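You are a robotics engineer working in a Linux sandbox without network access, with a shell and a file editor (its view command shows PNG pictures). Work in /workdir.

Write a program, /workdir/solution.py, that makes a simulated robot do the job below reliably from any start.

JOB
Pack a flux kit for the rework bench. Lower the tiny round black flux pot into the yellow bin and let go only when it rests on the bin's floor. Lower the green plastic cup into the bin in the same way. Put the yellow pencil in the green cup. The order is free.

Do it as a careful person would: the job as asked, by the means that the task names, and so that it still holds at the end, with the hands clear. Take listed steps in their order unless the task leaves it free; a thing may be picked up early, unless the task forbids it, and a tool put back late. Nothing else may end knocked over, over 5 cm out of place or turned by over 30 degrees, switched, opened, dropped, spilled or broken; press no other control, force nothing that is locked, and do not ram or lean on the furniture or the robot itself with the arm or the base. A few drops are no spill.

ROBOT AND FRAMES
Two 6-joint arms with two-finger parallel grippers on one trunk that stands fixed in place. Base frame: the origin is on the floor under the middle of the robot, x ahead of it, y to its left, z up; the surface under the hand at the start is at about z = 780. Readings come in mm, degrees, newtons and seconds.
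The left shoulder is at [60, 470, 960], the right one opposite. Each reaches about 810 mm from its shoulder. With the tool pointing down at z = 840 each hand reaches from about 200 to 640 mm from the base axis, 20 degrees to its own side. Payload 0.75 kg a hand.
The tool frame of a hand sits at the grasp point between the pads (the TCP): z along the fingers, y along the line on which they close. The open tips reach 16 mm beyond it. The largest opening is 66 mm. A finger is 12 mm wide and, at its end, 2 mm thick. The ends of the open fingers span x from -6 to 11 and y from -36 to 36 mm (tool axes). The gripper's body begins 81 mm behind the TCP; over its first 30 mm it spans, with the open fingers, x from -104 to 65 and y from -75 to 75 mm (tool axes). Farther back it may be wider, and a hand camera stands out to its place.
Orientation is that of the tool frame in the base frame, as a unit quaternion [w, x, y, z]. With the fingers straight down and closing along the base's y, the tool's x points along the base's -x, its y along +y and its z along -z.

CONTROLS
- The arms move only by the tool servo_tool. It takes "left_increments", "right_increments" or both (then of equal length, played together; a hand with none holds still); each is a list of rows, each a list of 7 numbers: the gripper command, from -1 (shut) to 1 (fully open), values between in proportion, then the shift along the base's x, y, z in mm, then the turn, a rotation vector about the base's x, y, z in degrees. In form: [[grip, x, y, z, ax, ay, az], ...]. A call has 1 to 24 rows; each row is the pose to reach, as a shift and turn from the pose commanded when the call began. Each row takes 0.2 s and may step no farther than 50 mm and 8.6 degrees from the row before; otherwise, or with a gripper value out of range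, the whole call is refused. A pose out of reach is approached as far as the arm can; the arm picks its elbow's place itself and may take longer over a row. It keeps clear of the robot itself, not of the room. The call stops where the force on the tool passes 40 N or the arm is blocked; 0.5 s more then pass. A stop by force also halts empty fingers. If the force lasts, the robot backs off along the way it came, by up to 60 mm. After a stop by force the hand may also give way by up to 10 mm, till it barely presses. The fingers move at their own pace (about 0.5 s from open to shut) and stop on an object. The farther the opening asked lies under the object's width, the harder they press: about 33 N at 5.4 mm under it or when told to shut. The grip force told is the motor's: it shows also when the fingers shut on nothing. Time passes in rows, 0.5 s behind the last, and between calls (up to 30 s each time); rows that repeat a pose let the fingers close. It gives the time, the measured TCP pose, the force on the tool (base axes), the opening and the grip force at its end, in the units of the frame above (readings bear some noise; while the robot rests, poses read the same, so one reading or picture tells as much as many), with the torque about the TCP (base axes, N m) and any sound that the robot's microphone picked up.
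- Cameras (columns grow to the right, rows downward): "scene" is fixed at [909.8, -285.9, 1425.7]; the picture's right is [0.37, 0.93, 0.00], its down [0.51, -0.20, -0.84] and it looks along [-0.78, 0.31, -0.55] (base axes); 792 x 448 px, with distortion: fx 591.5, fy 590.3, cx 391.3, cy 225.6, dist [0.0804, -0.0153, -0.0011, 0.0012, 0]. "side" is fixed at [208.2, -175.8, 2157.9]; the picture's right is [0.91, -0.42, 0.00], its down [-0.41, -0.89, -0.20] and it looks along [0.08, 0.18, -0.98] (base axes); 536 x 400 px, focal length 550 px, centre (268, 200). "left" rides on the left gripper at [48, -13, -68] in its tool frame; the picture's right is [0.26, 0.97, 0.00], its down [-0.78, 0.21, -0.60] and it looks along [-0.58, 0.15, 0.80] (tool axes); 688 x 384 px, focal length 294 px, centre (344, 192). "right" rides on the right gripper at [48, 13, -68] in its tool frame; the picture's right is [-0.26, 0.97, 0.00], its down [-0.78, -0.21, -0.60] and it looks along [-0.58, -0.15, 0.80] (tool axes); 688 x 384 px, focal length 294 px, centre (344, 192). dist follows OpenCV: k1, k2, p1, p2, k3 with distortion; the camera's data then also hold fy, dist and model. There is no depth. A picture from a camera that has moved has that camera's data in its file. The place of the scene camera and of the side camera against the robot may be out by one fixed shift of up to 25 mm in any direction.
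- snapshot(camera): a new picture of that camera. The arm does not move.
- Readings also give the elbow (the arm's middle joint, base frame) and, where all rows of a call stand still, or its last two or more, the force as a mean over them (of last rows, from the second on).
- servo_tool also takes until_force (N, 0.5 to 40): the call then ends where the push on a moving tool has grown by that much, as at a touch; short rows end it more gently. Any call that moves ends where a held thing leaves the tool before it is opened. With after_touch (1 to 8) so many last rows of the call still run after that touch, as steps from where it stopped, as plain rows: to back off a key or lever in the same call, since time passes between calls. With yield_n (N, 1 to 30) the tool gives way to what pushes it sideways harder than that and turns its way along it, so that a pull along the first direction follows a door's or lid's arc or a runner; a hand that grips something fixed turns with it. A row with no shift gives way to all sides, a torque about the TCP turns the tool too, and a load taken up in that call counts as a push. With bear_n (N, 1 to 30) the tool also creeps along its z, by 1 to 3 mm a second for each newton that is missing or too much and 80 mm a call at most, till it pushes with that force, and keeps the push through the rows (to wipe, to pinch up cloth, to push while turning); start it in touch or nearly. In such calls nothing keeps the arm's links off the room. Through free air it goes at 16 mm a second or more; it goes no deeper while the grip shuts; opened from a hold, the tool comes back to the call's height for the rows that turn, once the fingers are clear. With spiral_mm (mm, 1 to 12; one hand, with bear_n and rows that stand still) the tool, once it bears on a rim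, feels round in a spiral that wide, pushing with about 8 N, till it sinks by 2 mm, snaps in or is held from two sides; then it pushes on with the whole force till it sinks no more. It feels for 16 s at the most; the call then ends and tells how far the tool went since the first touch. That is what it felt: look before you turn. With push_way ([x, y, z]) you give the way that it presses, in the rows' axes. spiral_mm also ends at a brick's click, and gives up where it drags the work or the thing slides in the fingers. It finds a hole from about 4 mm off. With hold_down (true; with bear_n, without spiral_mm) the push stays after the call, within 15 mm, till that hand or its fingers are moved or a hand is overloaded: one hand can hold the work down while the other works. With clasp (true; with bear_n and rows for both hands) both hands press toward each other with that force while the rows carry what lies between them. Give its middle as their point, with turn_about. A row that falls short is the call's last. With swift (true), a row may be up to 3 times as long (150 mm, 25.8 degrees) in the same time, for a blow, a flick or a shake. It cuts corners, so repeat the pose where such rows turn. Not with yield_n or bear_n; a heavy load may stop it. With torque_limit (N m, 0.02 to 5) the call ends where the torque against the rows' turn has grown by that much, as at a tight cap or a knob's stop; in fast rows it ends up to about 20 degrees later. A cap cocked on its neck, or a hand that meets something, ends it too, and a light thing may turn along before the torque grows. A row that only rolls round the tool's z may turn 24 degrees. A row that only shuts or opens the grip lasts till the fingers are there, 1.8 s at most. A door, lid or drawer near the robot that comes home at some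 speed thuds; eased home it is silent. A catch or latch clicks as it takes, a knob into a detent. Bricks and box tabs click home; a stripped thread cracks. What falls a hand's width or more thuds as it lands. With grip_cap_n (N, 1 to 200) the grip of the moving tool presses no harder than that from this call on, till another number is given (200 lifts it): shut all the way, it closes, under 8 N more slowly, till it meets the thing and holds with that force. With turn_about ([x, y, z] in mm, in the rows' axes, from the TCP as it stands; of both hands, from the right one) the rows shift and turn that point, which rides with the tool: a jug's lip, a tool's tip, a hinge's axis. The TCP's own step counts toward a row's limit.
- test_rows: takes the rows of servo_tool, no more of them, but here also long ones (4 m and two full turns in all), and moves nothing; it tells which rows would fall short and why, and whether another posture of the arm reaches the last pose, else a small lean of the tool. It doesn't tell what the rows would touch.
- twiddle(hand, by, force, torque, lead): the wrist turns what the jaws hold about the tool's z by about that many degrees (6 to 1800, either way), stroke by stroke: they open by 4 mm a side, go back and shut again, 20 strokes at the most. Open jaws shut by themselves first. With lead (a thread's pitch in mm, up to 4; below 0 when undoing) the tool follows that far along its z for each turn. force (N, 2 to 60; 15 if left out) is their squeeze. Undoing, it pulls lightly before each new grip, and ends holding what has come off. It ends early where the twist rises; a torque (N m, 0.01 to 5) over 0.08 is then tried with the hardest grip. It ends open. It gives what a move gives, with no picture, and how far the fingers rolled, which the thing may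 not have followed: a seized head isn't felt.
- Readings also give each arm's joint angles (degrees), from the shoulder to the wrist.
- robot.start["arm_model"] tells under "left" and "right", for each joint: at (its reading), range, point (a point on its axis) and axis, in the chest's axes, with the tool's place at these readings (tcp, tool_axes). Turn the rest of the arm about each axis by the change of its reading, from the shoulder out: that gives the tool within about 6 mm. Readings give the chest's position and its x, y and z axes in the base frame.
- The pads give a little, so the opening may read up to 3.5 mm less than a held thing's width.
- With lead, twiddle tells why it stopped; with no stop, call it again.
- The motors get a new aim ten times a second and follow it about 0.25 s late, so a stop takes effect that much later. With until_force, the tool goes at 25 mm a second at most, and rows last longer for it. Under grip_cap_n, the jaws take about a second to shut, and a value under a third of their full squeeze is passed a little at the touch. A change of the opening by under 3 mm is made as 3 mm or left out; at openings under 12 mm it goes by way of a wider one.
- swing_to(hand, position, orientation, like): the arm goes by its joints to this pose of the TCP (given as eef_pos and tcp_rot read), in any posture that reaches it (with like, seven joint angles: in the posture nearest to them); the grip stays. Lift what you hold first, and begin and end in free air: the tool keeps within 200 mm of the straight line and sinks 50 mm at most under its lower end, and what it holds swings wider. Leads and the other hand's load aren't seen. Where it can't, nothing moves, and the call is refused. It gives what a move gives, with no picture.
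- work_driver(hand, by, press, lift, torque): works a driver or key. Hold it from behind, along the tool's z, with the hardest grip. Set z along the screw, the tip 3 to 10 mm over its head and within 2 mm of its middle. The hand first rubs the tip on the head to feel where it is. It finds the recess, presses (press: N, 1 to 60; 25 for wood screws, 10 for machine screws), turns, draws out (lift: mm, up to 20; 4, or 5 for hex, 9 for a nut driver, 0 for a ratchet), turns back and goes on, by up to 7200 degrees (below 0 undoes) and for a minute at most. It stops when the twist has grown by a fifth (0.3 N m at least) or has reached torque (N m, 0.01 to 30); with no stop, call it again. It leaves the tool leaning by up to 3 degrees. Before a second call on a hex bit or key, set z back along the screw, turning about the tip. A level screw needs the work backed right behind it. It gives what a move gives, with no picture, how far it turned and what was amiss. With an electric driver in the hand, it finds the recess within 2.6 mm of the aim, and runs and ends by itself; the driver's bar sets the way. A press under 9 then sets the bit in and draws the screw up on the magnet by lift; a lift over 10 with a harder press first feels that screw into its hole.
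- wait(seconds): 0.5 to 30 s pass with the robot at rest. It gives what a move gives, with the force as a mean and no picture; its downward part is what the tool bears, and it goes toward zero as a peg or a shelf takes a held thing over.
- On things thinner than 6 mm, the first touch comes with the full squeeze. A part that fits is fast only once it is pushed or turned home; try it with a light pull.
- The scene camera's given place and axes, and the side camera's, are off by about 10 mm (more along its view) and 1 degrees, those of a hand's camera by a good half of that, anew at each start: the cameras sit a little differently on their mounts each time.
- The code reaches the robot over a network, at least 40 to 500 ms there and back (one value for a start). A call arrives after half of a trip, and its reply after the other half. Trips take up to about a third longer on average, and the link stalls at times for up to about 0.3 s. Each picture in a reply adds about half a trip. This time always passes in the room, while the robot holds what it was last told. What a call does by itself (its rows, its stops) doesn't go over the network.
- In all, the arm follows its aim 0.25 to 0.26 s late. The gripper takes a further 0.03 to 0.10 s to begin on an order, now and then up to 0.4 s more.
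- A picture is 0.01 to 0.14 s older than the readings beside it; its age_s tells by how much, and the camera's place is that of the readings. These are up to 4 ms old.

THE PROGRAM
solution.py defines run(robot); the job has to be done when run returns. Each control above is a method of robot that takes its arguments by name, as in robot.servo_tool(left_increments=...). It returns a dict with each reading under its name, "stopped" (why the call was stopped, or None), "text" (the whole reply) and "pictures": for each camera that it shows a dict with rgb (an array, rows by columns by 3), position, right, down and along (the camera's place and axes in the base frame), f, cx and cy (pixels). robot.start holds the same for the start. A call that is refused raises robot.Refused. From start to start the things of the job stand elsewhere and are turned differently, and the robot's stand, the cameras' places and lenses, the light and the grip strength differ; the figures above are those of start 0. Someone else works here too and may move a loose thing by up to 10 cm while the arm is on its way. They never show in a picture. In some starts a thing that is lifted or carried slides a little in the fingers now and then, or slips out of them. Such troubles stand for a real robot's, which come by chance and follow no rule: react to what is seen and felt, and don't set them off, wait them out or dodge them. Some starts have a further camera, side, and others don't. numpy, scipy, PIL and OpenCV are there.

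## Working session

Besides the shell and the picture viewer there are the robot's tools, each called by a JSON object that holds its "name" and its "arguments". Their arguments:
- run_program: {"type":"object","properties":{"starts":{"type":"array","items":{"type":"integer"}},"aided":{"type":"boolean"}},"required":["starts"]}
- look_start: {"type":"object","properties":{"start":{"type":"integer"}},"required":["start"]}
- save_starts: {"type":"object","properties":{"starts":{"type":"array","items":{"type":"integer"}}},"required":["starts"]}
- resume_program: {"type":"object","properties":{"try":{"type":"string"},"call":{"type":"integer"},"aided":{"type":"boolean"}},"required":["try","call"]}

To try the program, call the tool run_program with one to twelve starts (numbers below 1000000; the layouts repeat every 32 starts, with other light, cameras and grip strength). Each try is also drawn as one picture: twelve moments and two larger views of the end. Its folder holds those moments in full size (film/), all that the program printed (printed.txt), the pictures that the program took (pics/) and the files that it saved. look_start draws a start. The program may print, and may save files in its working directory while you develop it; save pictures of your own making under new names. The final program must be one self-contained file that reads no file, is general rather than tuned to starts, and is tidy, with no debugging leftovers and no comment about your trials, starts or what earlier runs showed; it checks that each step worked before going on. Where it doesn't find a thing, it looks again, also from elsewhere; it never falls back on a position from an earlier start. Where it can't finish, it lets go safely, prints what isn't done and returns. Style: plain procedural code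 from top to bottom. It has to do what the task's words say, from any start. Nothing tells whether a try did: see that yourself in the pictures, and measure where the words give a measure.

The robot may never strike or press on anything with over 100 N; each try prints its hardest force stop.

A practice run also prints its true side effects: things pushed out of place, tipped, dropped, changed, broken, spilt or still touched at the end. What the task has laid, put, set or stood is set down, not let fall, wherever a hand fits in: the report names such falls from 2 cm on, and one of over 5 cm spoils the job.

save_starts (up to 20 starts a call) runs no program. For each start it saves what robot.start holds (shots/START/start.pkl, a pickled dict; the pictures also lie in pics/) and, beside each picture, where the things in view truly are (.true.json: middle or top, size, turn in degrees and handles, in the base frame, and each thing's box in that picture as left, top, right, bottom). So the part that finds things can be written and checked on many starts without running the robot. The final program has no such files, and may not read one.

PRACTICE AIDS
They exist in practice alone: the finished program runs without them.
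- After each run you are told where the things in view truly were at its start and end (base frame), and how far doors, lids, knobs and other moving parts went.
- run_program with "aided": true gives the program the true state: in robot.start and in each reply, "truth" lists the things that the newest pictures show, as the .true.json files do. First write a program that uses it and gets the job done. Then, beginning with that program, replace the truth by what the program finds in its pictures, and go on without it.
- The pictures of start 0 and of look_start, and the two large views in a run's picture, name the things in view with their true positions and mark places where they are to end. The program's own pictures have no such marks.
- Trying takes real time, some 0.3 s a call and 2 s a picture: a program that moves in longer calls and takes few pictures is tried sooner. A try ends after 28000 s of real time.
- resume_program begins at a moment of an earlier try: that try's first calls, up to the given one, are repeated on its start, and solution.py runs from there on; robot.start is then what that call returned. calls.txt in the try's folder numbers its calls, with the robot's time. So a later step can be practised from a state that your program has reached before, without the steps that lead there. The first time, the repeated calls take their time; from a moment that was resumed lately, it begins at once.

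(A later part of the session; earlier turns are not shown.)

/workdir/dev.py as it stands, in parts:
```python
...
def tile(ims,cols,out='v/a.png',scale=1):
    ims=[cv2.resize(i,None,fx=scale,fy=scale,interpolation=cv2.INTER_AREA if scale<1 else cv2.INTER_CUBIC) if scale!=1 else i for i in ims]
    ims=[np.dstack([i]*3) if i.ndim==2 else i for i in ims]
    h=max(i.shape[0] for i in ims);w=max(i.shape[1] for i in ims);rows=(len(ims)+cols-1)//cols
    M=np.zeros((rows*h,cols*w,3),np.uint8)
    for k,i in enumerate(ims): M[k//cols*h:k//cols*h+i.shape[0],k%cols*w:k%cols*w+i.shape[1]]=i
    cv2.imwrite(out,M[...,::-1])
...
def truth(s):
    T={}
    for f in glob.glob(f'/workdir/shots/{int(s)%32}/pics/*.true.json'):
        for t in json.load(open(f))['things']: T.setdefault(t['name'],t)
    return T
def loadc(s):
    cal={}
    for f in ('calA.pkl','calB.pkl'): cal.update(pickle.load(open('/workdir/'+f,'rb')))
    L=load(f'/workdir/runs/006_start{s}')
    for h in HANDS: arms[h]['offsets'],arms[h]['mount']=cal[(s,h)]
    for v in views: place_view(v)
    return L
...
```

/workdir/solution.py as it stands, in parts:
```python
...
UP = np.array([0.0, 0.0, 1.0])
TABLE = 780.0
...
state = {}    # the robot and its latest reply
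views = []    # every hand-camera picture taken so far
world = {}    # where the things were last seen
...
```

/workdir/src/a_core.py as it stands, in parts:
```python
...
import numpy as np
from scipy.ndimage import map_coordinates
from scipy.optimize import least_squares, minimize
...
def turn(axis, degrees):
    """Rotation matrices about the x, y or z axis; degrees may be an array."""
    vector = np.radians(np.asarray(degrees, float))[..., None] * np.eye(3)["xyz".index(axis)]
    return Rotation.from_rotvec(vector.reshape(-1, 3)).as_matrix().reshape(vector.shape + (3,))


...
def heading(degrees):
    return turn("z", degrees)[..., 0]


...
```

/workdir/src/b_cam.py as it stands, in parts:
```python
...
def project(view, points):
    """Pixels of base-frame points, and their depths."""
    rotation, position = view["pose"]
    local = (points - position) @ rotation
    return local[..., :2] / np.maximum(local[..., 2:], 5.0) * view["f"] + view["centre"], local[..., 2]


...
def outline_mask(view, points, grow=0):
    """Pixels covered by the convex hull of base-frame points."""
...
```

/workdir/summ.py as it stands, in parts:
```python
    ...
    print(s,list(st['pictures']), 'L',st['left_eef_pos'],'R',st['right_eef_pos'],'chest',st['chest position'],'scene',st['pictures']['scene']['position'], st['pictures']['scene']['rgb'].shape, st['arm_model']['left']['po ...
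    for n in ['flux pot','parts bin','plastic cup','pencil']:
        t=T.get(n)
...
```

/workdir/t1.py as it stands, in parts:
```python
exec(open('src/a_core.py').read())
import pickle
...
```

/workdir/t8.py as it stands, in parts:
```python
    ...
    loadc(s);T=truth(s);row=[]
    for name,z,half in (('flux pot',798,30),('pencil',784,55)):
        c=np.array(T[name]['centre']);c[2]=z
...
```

View /workdir/v/a.png

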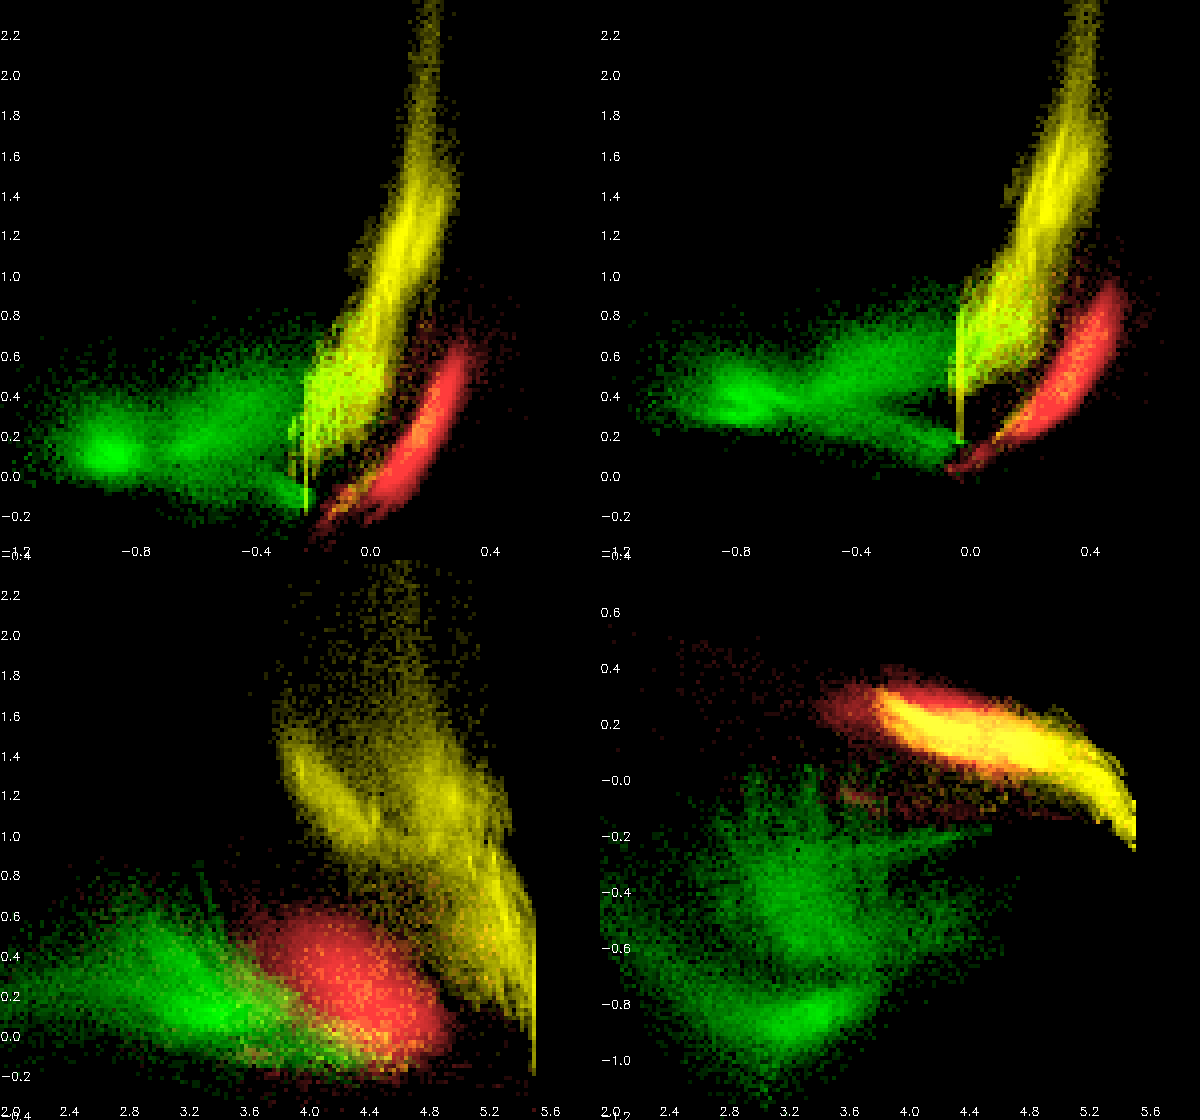

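```bash
cd /workdir && cat > t9.py <<'EOF'
from dev import *
out=[]
def wire(v,pts,edges,col,im,sc):
    px,d=project(v,pts)
    for a,b in edges:
        if d[a]>20 and d[b]>20: cv2.line(im,tuple(np.round(((px[a]+.5)*sc-.5)*8).astype(int)),tuple(np.round(((px[b]+.5)*sc-.5)*8).astype(int)),col,1,cv2.LINE_AA,3)
for s,k in ((0,3),(0,12),(0,13),(0,14),(0,4),(0,11)):
    loadc(s);T=truth(s);v=views[k]
    P=np.array([[x,y,z] for x in (-75,75) for y in (-117.5,117.5) for z in (0,125)])@turn('z',T['parts bin']['yaw']).T+[*T['parts bin']['centre'][:2],780]
    im=cv2.resize(v['rgb'],None,fx=2,fy=2,interpolation=cv2.INTER_CUBIC)
    wire(v,P,[(a,b) for a in range(8) for b in range(a) if bin(a^b).count('1')==1],(255,0,255),im,2)
    c=np.clip(project(v,P.mean(0))[0]*2,(400,300),(1376-400,768-300)).astype(int)
    out.append(im[c[1]-300:c[1]+300,c[0]-400:c[0]+400])
tile(out,2)
EOF
python t9.py
```

```text
(no output)
```

View /workdir/v/a.png

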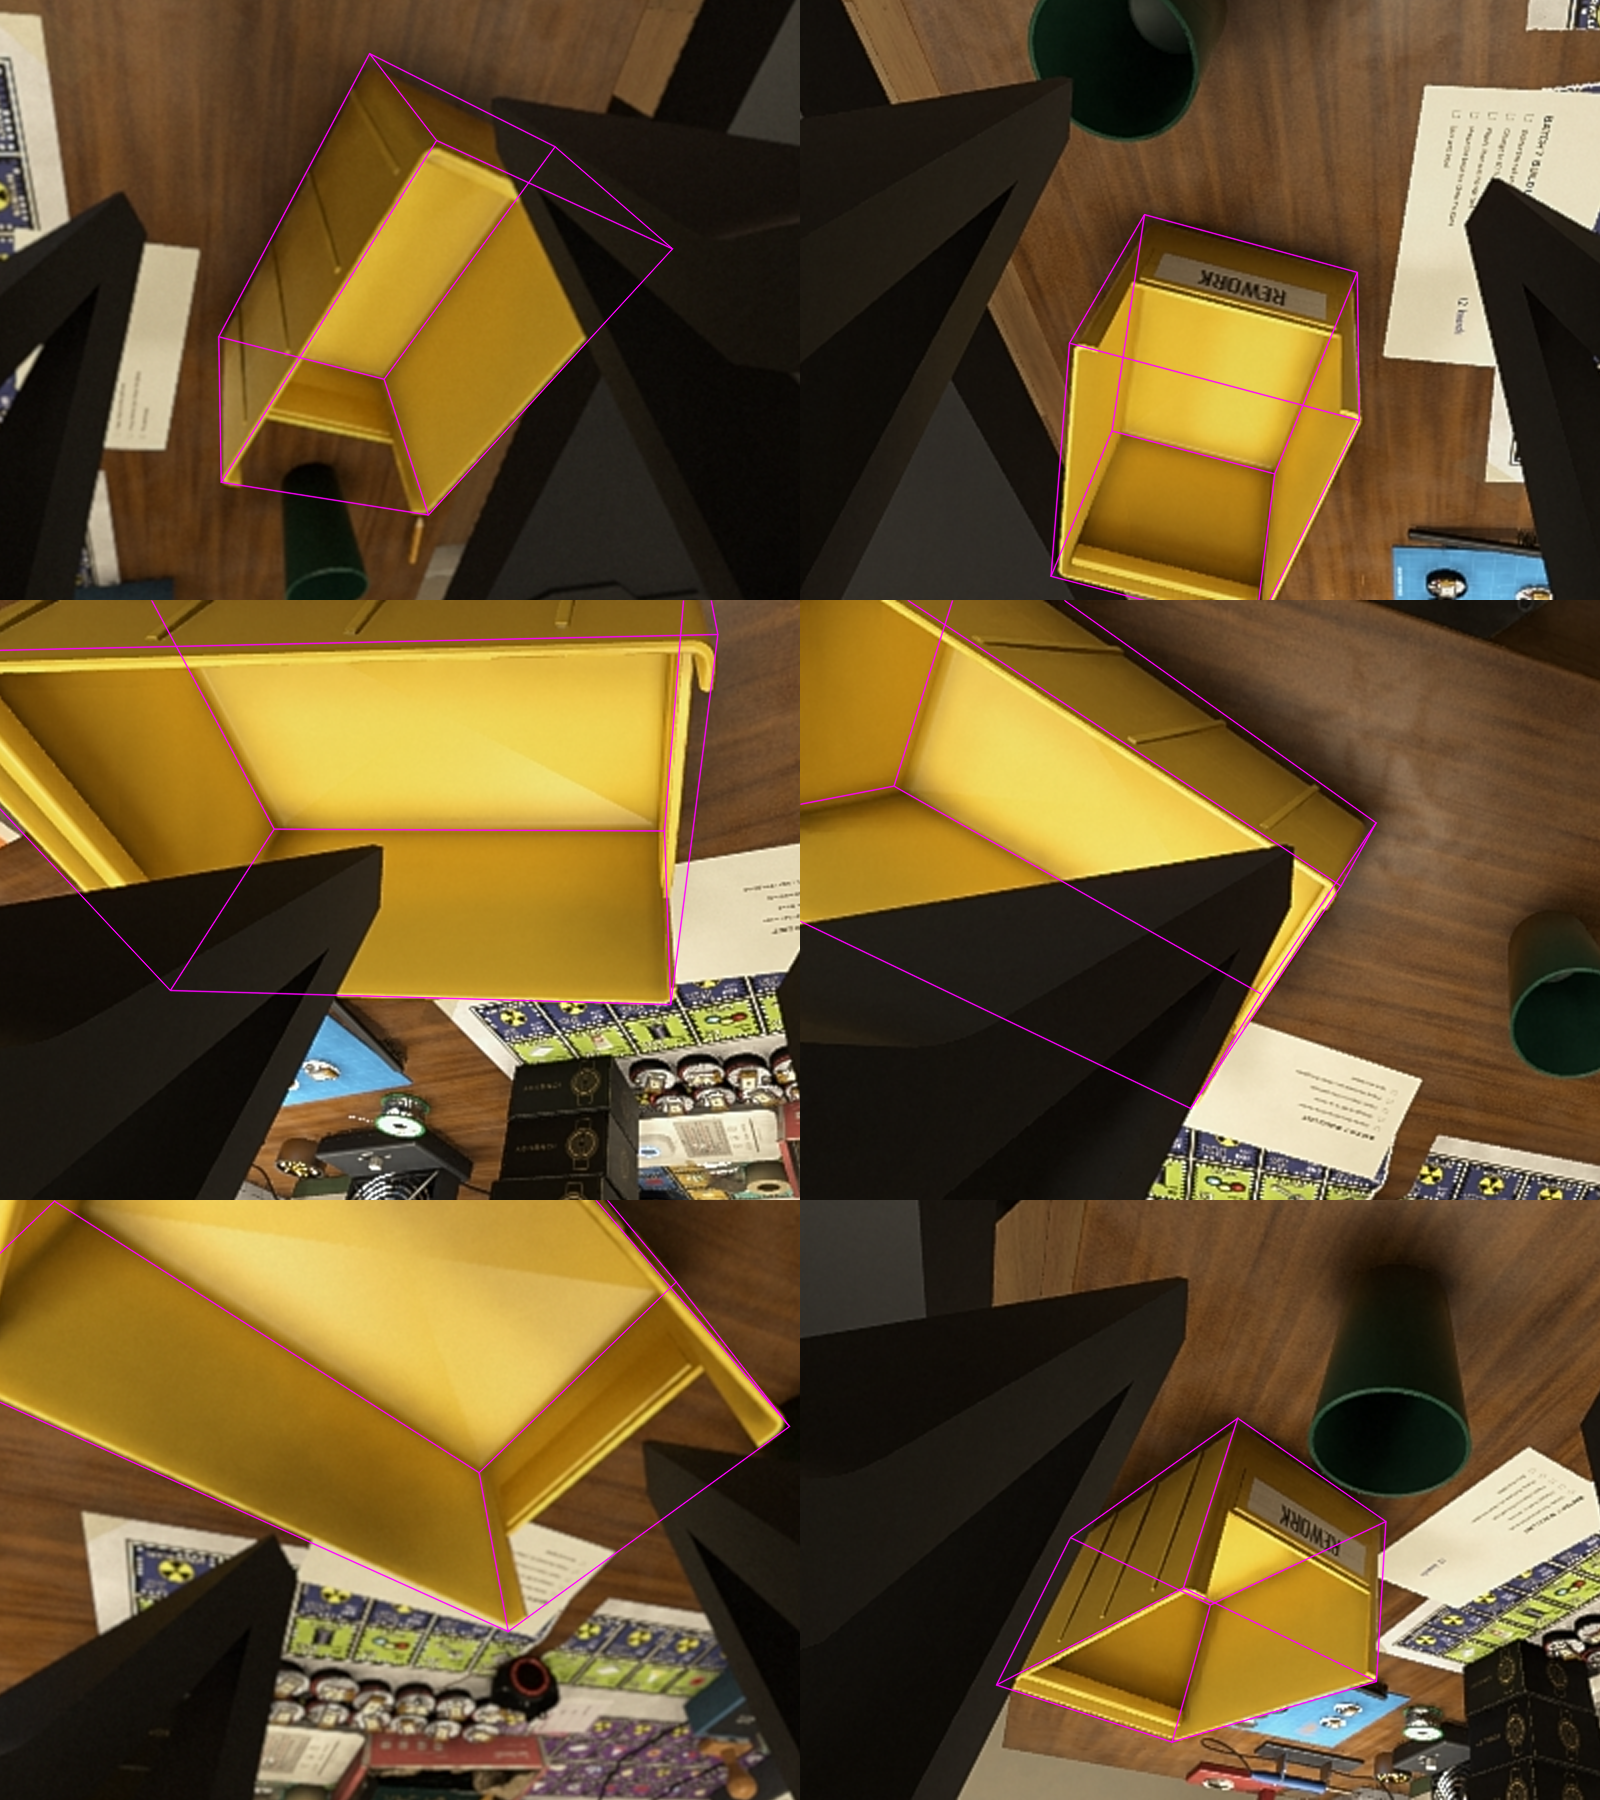

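```bash
cd /workdir && git init -q 2>/dev/null; mv src/c_move.py src/e_move.py; cat > src/c_see.py <<'EOF'


# ---------------------------------------------------------------- the things and how they are found

# Walls of the bin in its own frame (x0, x1, y0, y1, z0, z1); its low front lies towards -y.
BIN_BOXES = np.array([[-73.5, 73.5, -116, 116, 0, 3], [-73.5, -70, -116, 116, 0, 125], [70, 73.5, -116, 116, 0, 125],
                      [-73.5, 73.5, 112, 116, 0, 125], [-73.5, 73.5, 100, 116, 110, 125],
                      [-73.5, 73.5, -116, -112, 0, 65], [-73.5, -60, -116, -112, 0, 125],
                      [60, 73.5, -116, -112, 0, 125]], float)
BIN_FLOOR = TABLE + 3
CUP_HEIGHT, CUP_TOP, CUP_FOOT = 105.0, 34.5, 25.0
POT_HEIGHT, POT_RADIUS = 18.0, 10.5
PENCIL_LENGTH, PENCIL_RADIUS = 85.0, 3.7


def circle(radius, z, count=24):
    return radius * heading(np.arange(count) * 360 / count) + z * UP


SHAPES = {"bin": [np.array(list(itertools.product(*box.reshape(3, 2)))) for box in BIN_BOXES],
          "cup": [np.vstack([circle(CUP_FOOT, 0), circle(CUP_TOP, CUP_HEIGHT)])]}


def placed(points, place):
    """Points of a thing's own frame in the base frame; a place is (x, y, z of its foot, yaw)."""
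    return points @ turn("z", place[3]).T + place[:3]


def local(points, place):
    return (points - place[:3]) @ turn("z", place[3])


def tints(view):
    """Per pixel, how much it looks like each thing: for the bin and the cup from -1 (no) to 1 (yes)."""
    if "tints" not in view:
        red, green, blue = np.moveaxis(cv2.GaussianBlur(view["rgb"].astype(np.float32), (0, 0), 0.7), -1, 0)
        ruddy, sunny = np.log((red + 4) / (green + 4)), np.log((green + 4) / (blue + 4))
        cup = np.clip(np.minimum.reduce([-ruddy / 0.15, (sunny + 0.05) / 0.1, (120 - green) / 20]), -1, 1)
        cup[(cup < 0) & (red < 30)] *= 0.2
        yellow = np.minimum.reduce([(sunny - 1.95 * ruddy - 0.27) / 0.15, (ruddy + 0.15) / 0.1, (red - 40) / 10])
        view["tints"] = {"bin": np.clip(yellow, -1, 1) * (cup < 0), "cup": cup,
                         "pot": np.log((red + 20) / (blue + 20)),
                         "pencil": np.log(np.maximum(green - blue, 0) + 12)}
    return view["tints"]


def unhidden(view, things):
    """The pixels of a view that neither the fingers nor the given things cover."""
    free = view["free"].copy()
    for name in things:
        if name in world:
            free &= ~outline_mask(view, placed(np.vstack(SHAPES[name]), world[name]), 3)
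    return free


def table_grid(low, high, z, pitch):
    x, y = np.meshgrid(np.arange(low[0], high[0], pitch), np.arange(low[1], high[1], pitch), indexing="ij")
    return np.dstack([x, y, np.full(x.shape, z)])


def laid_flat(view, image, free, grid):
    """An image as seen from straight above on a grid, and a weight: 0 where unseen, more where seen from near."""
    pixels, depth = project(view, grid)
    pixels = pixels.astype(np.float32)
    seen = cv2.remap(free.astype(np.float32), pixels, None, cv2.INTER_LINEAR) > 0.99
    sight = view["pose"][1] - grid
    distance = np.linalg.norm(sight, axis=-1)
    weight = seen * (depth > 20) * np.clip(sight[..., 2] / distance, 0, 1) ** 2 * 250 / np.maximum(distance, 150)
    return cv2.remap(image, pixels, None, cv2.INTER_LINEAR, borderMode=cv2.BORDER_REPLICATE), weight


def blur(image, sigma):
    return cv2.GaussianBlur(image.astype(np.float32), (0, 0), sigma)


def coverage(name, place, scenes):
    """How much of a thing's colour its outline at a place takes in, and how much of that outline is in sight."""
    parts = [placed(part, place) for part in SHAPES[name]]
    found = seen = 0.0
    for view, tint, free in scenes:
        mask = np.zeros(tint.shape, np.uint8)
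        for part in parts:
            mask |= outline_mask(view, part)
        found += cv2.mean(tint, mask)[0] * cv2.countNonZero(mask)
        seen += cv2.countNonZero(mask & free)
    return found, seen


def fit_outline(name, place, scenes, step):
    """Moves a place until the thing's outline covers its colour best in all views."""
    free = [0, 1, 3] if name == "bin" else [0, 1]

    def shifted(x):
        return place + x @ np.eye(4)[free]

    simplex = np.vstack([np.zeros(len(free)), step * np.diag([1, 1, 0.5][:len(free)])])
    best = minimize(lambda x: -coverage(name, shifted(x), scenes)[0], simplex[0], method="Nelder-Mead",
                    options={"initial_simplex": simplex, "xatol": step / 30, "fatol": np.inf, "maxfev": 150})
    return shifted(best.x)


def find_vessel(name, group, low, high, foot=TABLE):
    """The place of the bin or the cup within a rectangle of the table, or None."""
    scenes = []
    for view in group:
        free = view["free"] & ((tints(view)["bin"] < 0) if name == "cup" else True)
        scenes.append((view, tints(view)[name] * free, free.astype(np.uint8)))
    size = {"bin": 40.0, "cup": 10.0}[name]
    total, weights = 0.0, 0.2
    for height in (30, 60, 90):
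        grid = table_grid(np.array(low) - 3 * size, np.array(high) + 3 * size, foot + height, 4.0)
        for view, tint, free in scenes:
            flat, weight = laid_flat(view, tint, free, grid)
            total, weights = total + flat * weight, weights + weight
    votes = blur(total / weights, size / 4)
    x, y = grid[np.unravel_index(votes.argmax(), votes.shape)][:2]
    seeds = [np.array([x, y, foot, yaw]) for yaw in (range(0, 360, 15) if name == "bin" else [0])]
    if name in world:
        seeds.append(np.r_[world[name][:2], foot, world[name][3]])
    place = fit_outline(name, max(seeds, key=lambda seed: coverage(name, seed, scenes)[0]), scenes, 15.0)
    if name == "bin":
        place = max((place, place + [0, 0, 0, 180]), key=lambda seed: coverage(name, seed, scenes)[0])
    place = fit_outline(name, place, scenes, 4.0)
    found, seen = coverage(name, place, scenes)
    state["debug"] = (found / max(seen, 1), seen)
    return place if seen > 1500 and found > 0.45 * seen else None


def standing_out(name, group, grid, hidden_by):
    """A top view of how a tint differs from its surroundings, those surroundings, and the weight of the views."""
    total, around, weights = 0.0, 0.0, 1e-3
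    for view in group:
        flat, weight = laid_flat(view, tints(view)[name], unhidden(view, hidden_by), grid)
        seen = weight > 0
        ground = blur(flat * seen, 16) / np.maximum(blur(seen, 16), 1e-3)
        filled = np.clip(np.where(seen, flat, ground) * 40 + 40, 0, 255).astype(np.uint8)
        ground = (cv2.medianBlur(filled, 51).astype(np.float32) - 39.5) / 40
        change = (ground - flat) / np.maximum(ground, 0.25) if name == "pot" else flat - ground
        total, around, weights = total + np.clip(change, -1, 1) * weight, around + ground * weight, weights + weight
    return total / weights, around / weights, weights


def blobs(image, level, grid):
    """For each patch above a level: its middle, the direction, length and width of its extent, and its mask."""
    count, labels, stats, _ = cv2.connectedComponentsWithStats((image > level).astype(np.uint8))
    for label in range(1, count):
        if 120 < stats[label, cv2.CC_STAT_AREA] < 1500:
            points = grid[labels == label][:, :2]
            middle = points.mean(0)
            axes = np.linalg.svd(points - middle, full_matrices=False)[2]
            low, high = np.percentile((points - middle) @ axes.T, [0.5, 99.5], axis=0)
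            yield middle + (low[0] + high[0]) / 2 * axes[0], axes[0], *(high - low + 1), labels == label


def find_pot(group, low, high, foot=TABLE, hidden_by=("bin", "cup")):
    """The place of the pot: a small round colourless spot with the table's or the bin's colour all round it."""
    grid = table_grid(low, high, foot + POT_HEIGHT / 2, 1.0)
    grey, around, weights = standing_out("pot", group, grid, hidden_by)
    best, place = 0.3, None
    state["debug"] = []
    for middle, _, length, width, mask in blobs(blur(grey, 1.0) * (around > 0.2), 0.33, grid):
        distance = np.linalg.norm(grid[..., :2] - middle, axis=-1)
        ring = (distance > 20) & (distance < 27) & (weights > 0.05)
        if 15 < width < 28 and length < 42 and ring.sum() > 400:
            score = grey[distance < 8].mean() - 2 * abs(grey[ring]).mean()
            state["debug"].append((middle.round(), round(length), round(width), round(score, 2)))
            if score > best:
                best, place = score, np.r_[middle, foot, 0]
    return place


def find_pencil(group, low, high, foot=TABLE, hidden_by=("bin", "cup")):
    """The place of the pencil: a yellow stripe of its length and width."""
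    grid = table_grid(low, high, foot + PENCIL_RADIUS, 1.0)
    yellow, _, weights = standing_out("pencil", group, grid, hidden_by)
    best, place = 0.3, None
    state["debug"] = []
    for middle, way, length, width, mask in blobs(blur(yellow, 0.8), 0.3, grid):
        ring = (cv2.dilate(mask.astype(np.uint8), np.ones((21, 21), np.uint8)) > 0) & (blur(mask, 2) < 0.02)
        if abs(length - PENCIL_LENGTH) < 12 and 4 < width < 13:
            score = yellow[mask].mean() - abs(yellow[ring]).mean()
            state["debug"].append((middle.round(), round(length), round(width), round(score, 2)))
            if score > best:
                best, place = score, np.r_[middle, foot, np.degrees(np.arctan2(way[1], way[0]))]
    return place
EOF
cat > t10.py <<'EOF'
from dev import *
LOW,HIGH=(180,-560),(660,560)
for s in map(int,sys.argv[1:]):
    loadc(s);T=truth(s);t=time.time()
    def rep(n,tn,p):
        if p is None: print(s,n,'NONE',state['debug']);return
        world[n]=p;dy=(p[3]-T[tn]['yaw']+(180 if n=='bin' else 90))%(360 if n=='bin' else 180)-(180 if n=='bin' else 90)
        print(s,n,p[:2]-T[tn]['centre'][:2],round(dy,1) if n in('bin','pencil') else '',state['debug'],round(time.time()-t,1))
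    rep('bin','parts bin',find_vessel('bin',views,LOW,HIGH))
    rep('cup','plastic cup',find_vessel('cup',views,LOW,HIGH))
    rep('pot','flux pot',find_pot(views,LOW,HIGH))
    rep('pencil','pencil',find_pencil(views,LOW,HIGH))
EOF
export OMP_NUM_THREADS=1 OPENBLAS_NUM_THREADS=1; python t10.py 0 1 2 5 6 > a.txt 2>&1 & python t10.py 9 12 14 16 18 > b.txt 2>&1; wait; cat a.txt b.txt | sed 's/np.float[0-9]*//g; s/array//g'
```

```text
0 bin [1.03 1.44] 0.5 (0.9102548021835989, 345157.0) 4.2
0 cup NONE (0.0, 0.0)
0 pot [0.54 2.17]  [(([ 333., -260.]), 22, 19, (0.61)), (([ 490., -305.]), 29, 17, (0.55)), (([522., 366.]), 35, 17, (0.53)), (([580., 185.]), 31, 20, (0.05)), (([632., 183.]), 30, 22, (0.19))] 8.1
0 pencil [1.97 4.  ] 0.2 [(([255., 336.]), 84, 8, (0.52))] 10.6
1 bin [ 1.51 -2.12] 0.0 (0.9036432574485791, 372753.0) 3.5
1 cup NONE (-1.0, 2.0)
1 pot [ 68.8  720.29]  [(([ 369., -389.]), 27, 15, (0.27)), (([ 505., -414.]), 23, 20, (0.29)), (([543., -96.]), 30, 17, (0.41)), (([568.,  89.]), 29, 16, (0.35)), (([574., 310.]), 35, 15, (0.56)), (([630., 130.]), 33, 20, (0.15))] 7.1
1 pencil [ 5.25 -0.51] -0.6 [(([360., 287.]), 83, 9, (0.52))] 9.5
2 bin [2.92 0.98] -0.0 (0.9093641863361124, 327331.0) 3.5
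2 cup NONE (0.0, 0.0)
2 pot [3.74 1.44]  [(([ 335., -245.]), 24, 21, (0.72)), (([ 375., -385.]), 27, 16, (0.52)), (([547., -91.]), 35, 17, (0.33)), (([566., 498.]), 28, 20, (0.03)), (([566.,  92.]), 38, 23, (0.38)), (([ 625., -242.]), 30, 19, (0.48)), (([629., 137.]), 36, 22, (0.23))] 7.3
2 pencil [3.43 5.97] 0.2 [(([381., 254.]), 77, 10, (0.53))] 10.0
5 bin [-7.54 -7.08] -0.6 (0.7898811828939121, 312333.0) 3.0
5 cup NONE (0.0, 0.0)
5 pot [ 95.5  926.92]  [(([ 309., -392.]), 24, 16, (0.32)), (([363., 111.]), 32, 15, (0.22)), (([ 448., -388.]), 20, 18, (0.28)), (([517.,  88.]), 27, 18, (0.38)), (([521., 307.]), 34, 16, (0.57)), (([552., 548.]), 27, 24, (0.58)), (([576., 127.]), 33, 21, (0.01)), (([630., 130.]), 37, 23, (0.23))] 7.1
5 pencil [ 3.26 -6.21] -0.9 [(([259., 319.]), 82, 9, (0.57))] 9.5
6 bin [2.66 2.84] 0.2 (0.8062047339454275, 279614.0) 3.4
6 cup NONE (-0.9388562813401221, 8.0)
6 pot [1.4 5. ]  [(([289., 122.]), 40, 15, (0.27)), (([ 314., -251.]), 25, 23, (0.66)), (([ 322., -434.]), 28, 26, (0.29)), (([ 495., -144.]), 28, 15, (0.41)), (([507., 451.]), 26, 17, (0.24)), (([518.,  46.]), 29, 20, (0.44)), (([576.,  88.]), 37, 20, (0.11)), (([ 571., -286.]), 26, 16, (0.32)), (([630.,  82.]), 29, 20, (0.03))] 7.6
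6 pencil [-1.23 -0.33] 1.2 [(([249., 331.]), 82, 10, (0.57))] 10.4
9 bin [-5.08  2.11] -0.5 (0.9100280321398759, 321425.0) 3.8
9 cup NONE (0.0, 0.0)
9 pot [-4.64  1.3 ]  [(([ 331., -319.]), 22, 21, (0.83)), (([ 364., -384.]), 27, 17, (0.47)), (([539., -92.]), 27, 16, (0.35)), (([555., 496.]), 24, 16, (0.16)), (([564.,  93.]), 27, 18, (0.42)), (([ 617., -242.]), 30, 18, (0.39)), (([625., 136.]), 34, 23, (0.09))] 7.5
9 pencil [-0.88  2.17] 0.0 [(([320., 219.]), 83, 9, (0.58))] 9.9
12 bin [11.41 -0.39] 0.7 (0.8990411295908796, 370732.0) 2.8
12 cup NONE (0.0, 0.0)
12 pot [13.63 -1.19]  [(([ 334., -329.]), 22, 20, (0.61)), (([ 550., -358.]), 30, 15, (0.58)), (([554., -94.]), 32, 16, (0.4)), (([581., 313.]), 36, 15, (0.42)), (([637., 134.]), 32, 17, (0.11))] 6.2
12 pencil [14.2  -0.97] -0.5 [(([400., 265.]), 83, 9, (0.5))] 8.8
14 bin [2.97 2.7 ] 0.7 (0.9430901035863072, 351337.0) 3.1
14 cup NONE (0.0, 0.0)
14 pot [6.55 5.03]  [(([ 377., -382.]), 29, 16, (0.33)), (([ 465., -168.]), 24, 22, (0.77)), (([552., -95.]), 26, 19, (0.26)), (([569., 320.]), 36, 16, (0.58)), (([571., 103.]), 23, 17, (0.37)), (([630., 141.]), 35, 21, (0.02)), (([ 625., -238.]), 22, 18, (0.34))] 6.5
14 pencil [ 0.18 -0.36] 0.5 [(([420., 385.]), 82, 10, (0.52))] 9.2
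16 bin [4.35 2.11] -0.1 (0.9128483169905977, 323013.0) 2.9
16 cup NONE (0.0, 0.0)
16 pot [5.59 2.36]  [(([ 318., -283.]), 20, 19, (0.62)), (([ 378., -344.]), 41, 25, (0.21)), (([ 547., -537.]), 36, 17, (0.23)), (([ 543., -305.]), 30, 16, (0.56)), (([571., 146.]), 31, 20, (0.58)), (([571., 368.]), 33, 17, (0.53)), (([629., 187.]), 36, 23, (0.18)), (([ 628., -191.]), 31, 18, (0.43))] 6.3
16 pencil [ 4.31 -2.99] 0.0 [(([403., 226.]), 83, 10, (0.53))] 9.2
18 bin [0.21 0.07] -1.2 (0.8765361120384682, 316468.0) 3.0
18 cup NONE (0.0, 0.0)
18 pot [ 2.19 -1.95]  [(([192.,  17.]), 38, 18, (0.39)), (([223.,  43.]), 31, 17, (0.39)), (([ 510., -251.]), 24, 20, (0.76)), (([614., 493.]), 26, 15, (0.22)), (([620.,  90.]), 26, 16, (0.4)), (([623., 310.]), 35, 17, (0.62))] 6.6
18 pencil [ 5.33 -0.34] -0.2 [(([554., 168.]), 78, 11, (0.47))] 9.4
```

```bash
cd /workdir && python - <<'EOF'
s=open('src/c_see.py').read()
s=s.replace('(tints(view)["bin"] < 0) if','(tints(view)["bin"] <= 0) if')
s=s.replace('''                         "pot": np.log((red + 20) / (blue + 20)),
                         "pencil": np.log(np.maximum(green - blue, 0) + 12)}''','''                         "warm": np.log((red + 20) / (blue + 20)), "light": np.log(green + 12),
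                         "yellow": np.log(np.maximum(green - blue, 0) + 12)}''')
a=s.index('def standing_out');b=s.index('def blobs')
s=s[:a]+'''def standing_out(tint, rank, group, grid, hidden_by):
    """Top views of how a tint differs from its percentile nearby, of that percentile, and of the views' weight."""
    total, around, weights = 0.0, 0.0, 1e-3
    for view in group:
        flat, weight = laid_flat(view, tints(view)[tint], unhidden(view, hidden_by), grid)
        coarse, seen = flat[3::7, 3::7], weight[3::7, 3::7] > 0
        if seen.any():
            filled = np.where(seen, coarse, blur(coarse * seen, 4) / np.maximum(blur(seen, 4), 1e-4))
            ground = cv2.resize(percentile_filter(filled, rank, size=11), flat.shape[::-1])
            total, around, weights = total + (flat - ground) * weight, around + ground * weight, weights + weight
    return tuple(np.broadcast_to(image, grid.shape[:2]) for image in (total / weights, around / weights, weights))


'''+s[b:]
a=s.index('def find_pot');b=s.index('def find_pencil')
s=s[:a]+'''def find_pot(group, low, high, foot=TABLE, hidden_by=("bin", "cup")):
    """The place of the pot: a small, dark, colourless spot with the table's or the bin's colour round it."""
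    grid = table_grid(low, high, foot + POT_HEIGHT / 2, 1.0)
    warm, around, weights = standing_out("warm", 70, group, grid, hidden_by)
    light = standing_out("light", 50, group, grid, hidden_by)[0]
    grey = np.clip(-warm / np.maximum(around, 0.25), -1, 1)
    best, place = 0.3, None
    state["debug"] = []
    for middle, _, length, width, mask in blobs(blur(grey, 1.0), 0.4, grid):
        distance = np.linalg.norm(grid[..., :2] - middle, axis=-1)
        ring = (distance > 19) & (distance < 26) & (weights > 0.05)
        if 16 < width < 27 and length < 40 and ring.sum() > 450 and light[mask].mean() < 0.1:
            score = grey[distance < 8].mean() - np.percentile(abs(grey[ring]), 65) - 0.01 * (length - width)
            state["debug"].append((middle.round(), round(length), round(width), round(score, 2), round(light[mask].mean(),2)))
            if score > best:
                best, place = score, np.r_[middle, foot, 0]
    return place


'''+s[b:]
s=s.replace('standing_out("pencil", group,','standing_out("yellow", 50, group,')
s=s.replace('blobs(blur(yellow, 0.8), 0.3, grid)','blobs(blur(yellow, 0.8), 0.33, grid)')
open('src/c_see.py','w').write(s)
s=open('src/a_core.py').read()
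s=s.replace('import map_coordinates','import map_coordinates, percentile_filter')
open('src/a_core.py','w').write(s)
EOF
export OMP_NUM_THREADS=1 OPENBLAS_NUM_THREADS=1; python t10.py 0 1 2 5 6 > a.txt 2>&1 & python t10.py 9 12 14 16 18 > b.txt 2>&1; wait; cat a.txt b.txt | sed 's/np.float[0-9]*//g; s/array//g' | grep -v bin
```

```text
0 cup [ 3.01 -0.5 ]  (0.6940558401390672, 52614.0) 8.7
0 pot [0.54 2.21]  [(([ 333., -260.]), 22, 19, (0.58), (-0.36))] 13.7
0 pencil [1.93 4.38] 0.1 [(([255., 336.]), 82, 8, (0.54))] 15.5
1 cup [ 1.39 -3.23]  (0.7259159268818348, 49306.0) 4.0
1 pot [ 0.53 -4.47]  [(([ 506., -414.]), 23, 20, (0.66), (-0.42)), (([ 651., -121.]), 31, 26, (0.05), (-0.38))] 7.8
1 pencil [ 5.23 -0.52] -0.7 [(([360., 287.]), 83, 8, (0.54))] 9.3
2 cup [3.18 0.4 ]  (0.7639760666370793, 41751.0) 3.6
2 pot [3.95 1.57]  [(([ 335., -244.]), 23, 21, (0.75), (-0.47)), (([ 597., -538.]), 29, 19, (-0.0), (0.01)), (([ 649., -122.]), 22, 16, (0.14), (-0.39))] 7.4
2 pencil [3.42 5.99] 0.2 [(([381., 254.]), 77, 9, (0.54))] 8.9
5 cup [-3.05 -5.53]  (0.6315590400083418, 50926.0) 5.0
5 pot [ 98.02 926.88]  [(([ 188., -196.]), 31, 24, (0.43), (-0.07)), (([ 447., -388.]), 20, 18, (0.57), (-0.26)), (([ 530., -551.]), 27, 22, (-0.41), (-0.02)), (([554., 548.]), 26, 24, (0.84), (-1.31))] 9.3
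5 pencil [ 3.08 -6.  ] -0.8 [(([259., 319.]), 82, 9, (0.57))] 11.0
6 cup [-0.67  2.85]  (0.814617370601056, 36257.0) 4.2
6 pot [2.79 5.04]  [(([189., 203.]), 40, 24, (0.32), (-0.0)), (([ 316., -251.]), 23, 22, (0.68), (-0.25))] 7.8
6 pencil [-1.28 -0.21] 1.1 [(([249., 331.]), 82, 9, (0.59))] 9.4
9 cup [-2.16 -0.38]  (0.6636471449668523, 49237.0) 8.9
9 pot [-4.64  1.34]  [(([220.,  49.]), 31, 17, (0.05), (-0.03)), (([ 331., -319.]), 22, 21, (0.87), (-0.26))] 13.5
9 pencil [-0.72  2.57] -0.1 [(([320., 220.]), 82, 9, (0.57))] 15.7
12 cup [11.4  -0.84]  (0.6867445177993292, 52046.0) 3.9
12 pot [13.21 -1.18]  [(([ 333., -329.]), 22, 19, (0.63), (-0.36))] 8.0
12 pencil [14.46 -0.93] -0.5 [(([400., 265.]), 82, 8, (0.52)), (([ 616., -342.]), 87, 13, (0.2))] 10.0
14 cup [0.98 2.14]  (0.7787862236673154, 47016.0) 4.6
14 pot [7.   5.04]  [(([ 465., -168.]), 23, 22, (0.82), (-0.44))] 8.4
14 pencil [ 0.19 -0.47] 0.5 [(([420., 385.]), 80, 10, (0.53)), (([ 616., -338.]), 86, 13, (0.37))] 10.0
16 cup [ 3.38 -0.05]  (0.6696695618927644, 41157.0) 4.9
16 pot [5.3  2.03]  [(([ 317., -283.]), 19, 19, (0.64), (-0.42))] 8.6
16 pencil [ 4.6  -3.28] 0.0 [(([404., 226.]), 82, 9, (0.53))] 10.3
18 cup [ 1.49 -3.98]  (0.7790843557497269, 50906.0) 4.0
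18 pot [ 2.33 -1.74]  [(([ 510., -251.]), 24, 19, (0.75), (-0.39))] 7.4
18 pencil [5.65 0.27] -0.2 [(([555., 168.]), 76, 11, (0.5))] 8.9
```

```bash
cd /workdir && cat > t9.py <<'EOF'
from dev import *
out=[]
for s,z in ((0,780),(0,833),(18,780),(12,780),(5,780)):
    loadc(s)
    grid=table_grid((0,-640),(760,640),z,2.0);tot=0;W=1e-3
    for v in views:
        f,w=laid_flat(v,v['rgb'].astype(np.float32),v['free'],grid);w=w**3;tot=tot+f*w[...,None];W=W+w
    im=np.clip((tot/W[...,None]/255)**0.7*255,0,255).astype(np.uint8)[::-1,::-1].copy()
    for x in range(100,760,100): cv2.line(im,(0,380-x//2),(15,380-x//2),(255,0,255));cv2.putText(im,str(x),(16,384-x//2),0,0.35,(255,0,255))
    for y in range(-600,640,100): cv2.putText(im,'|'+str(y),(318-y//2,375),0,0.35,(255,0,255))
    out.append(im)
tile(out,2,scale=1.2)
EOF
python t9.py
```

```text
(no output)
```

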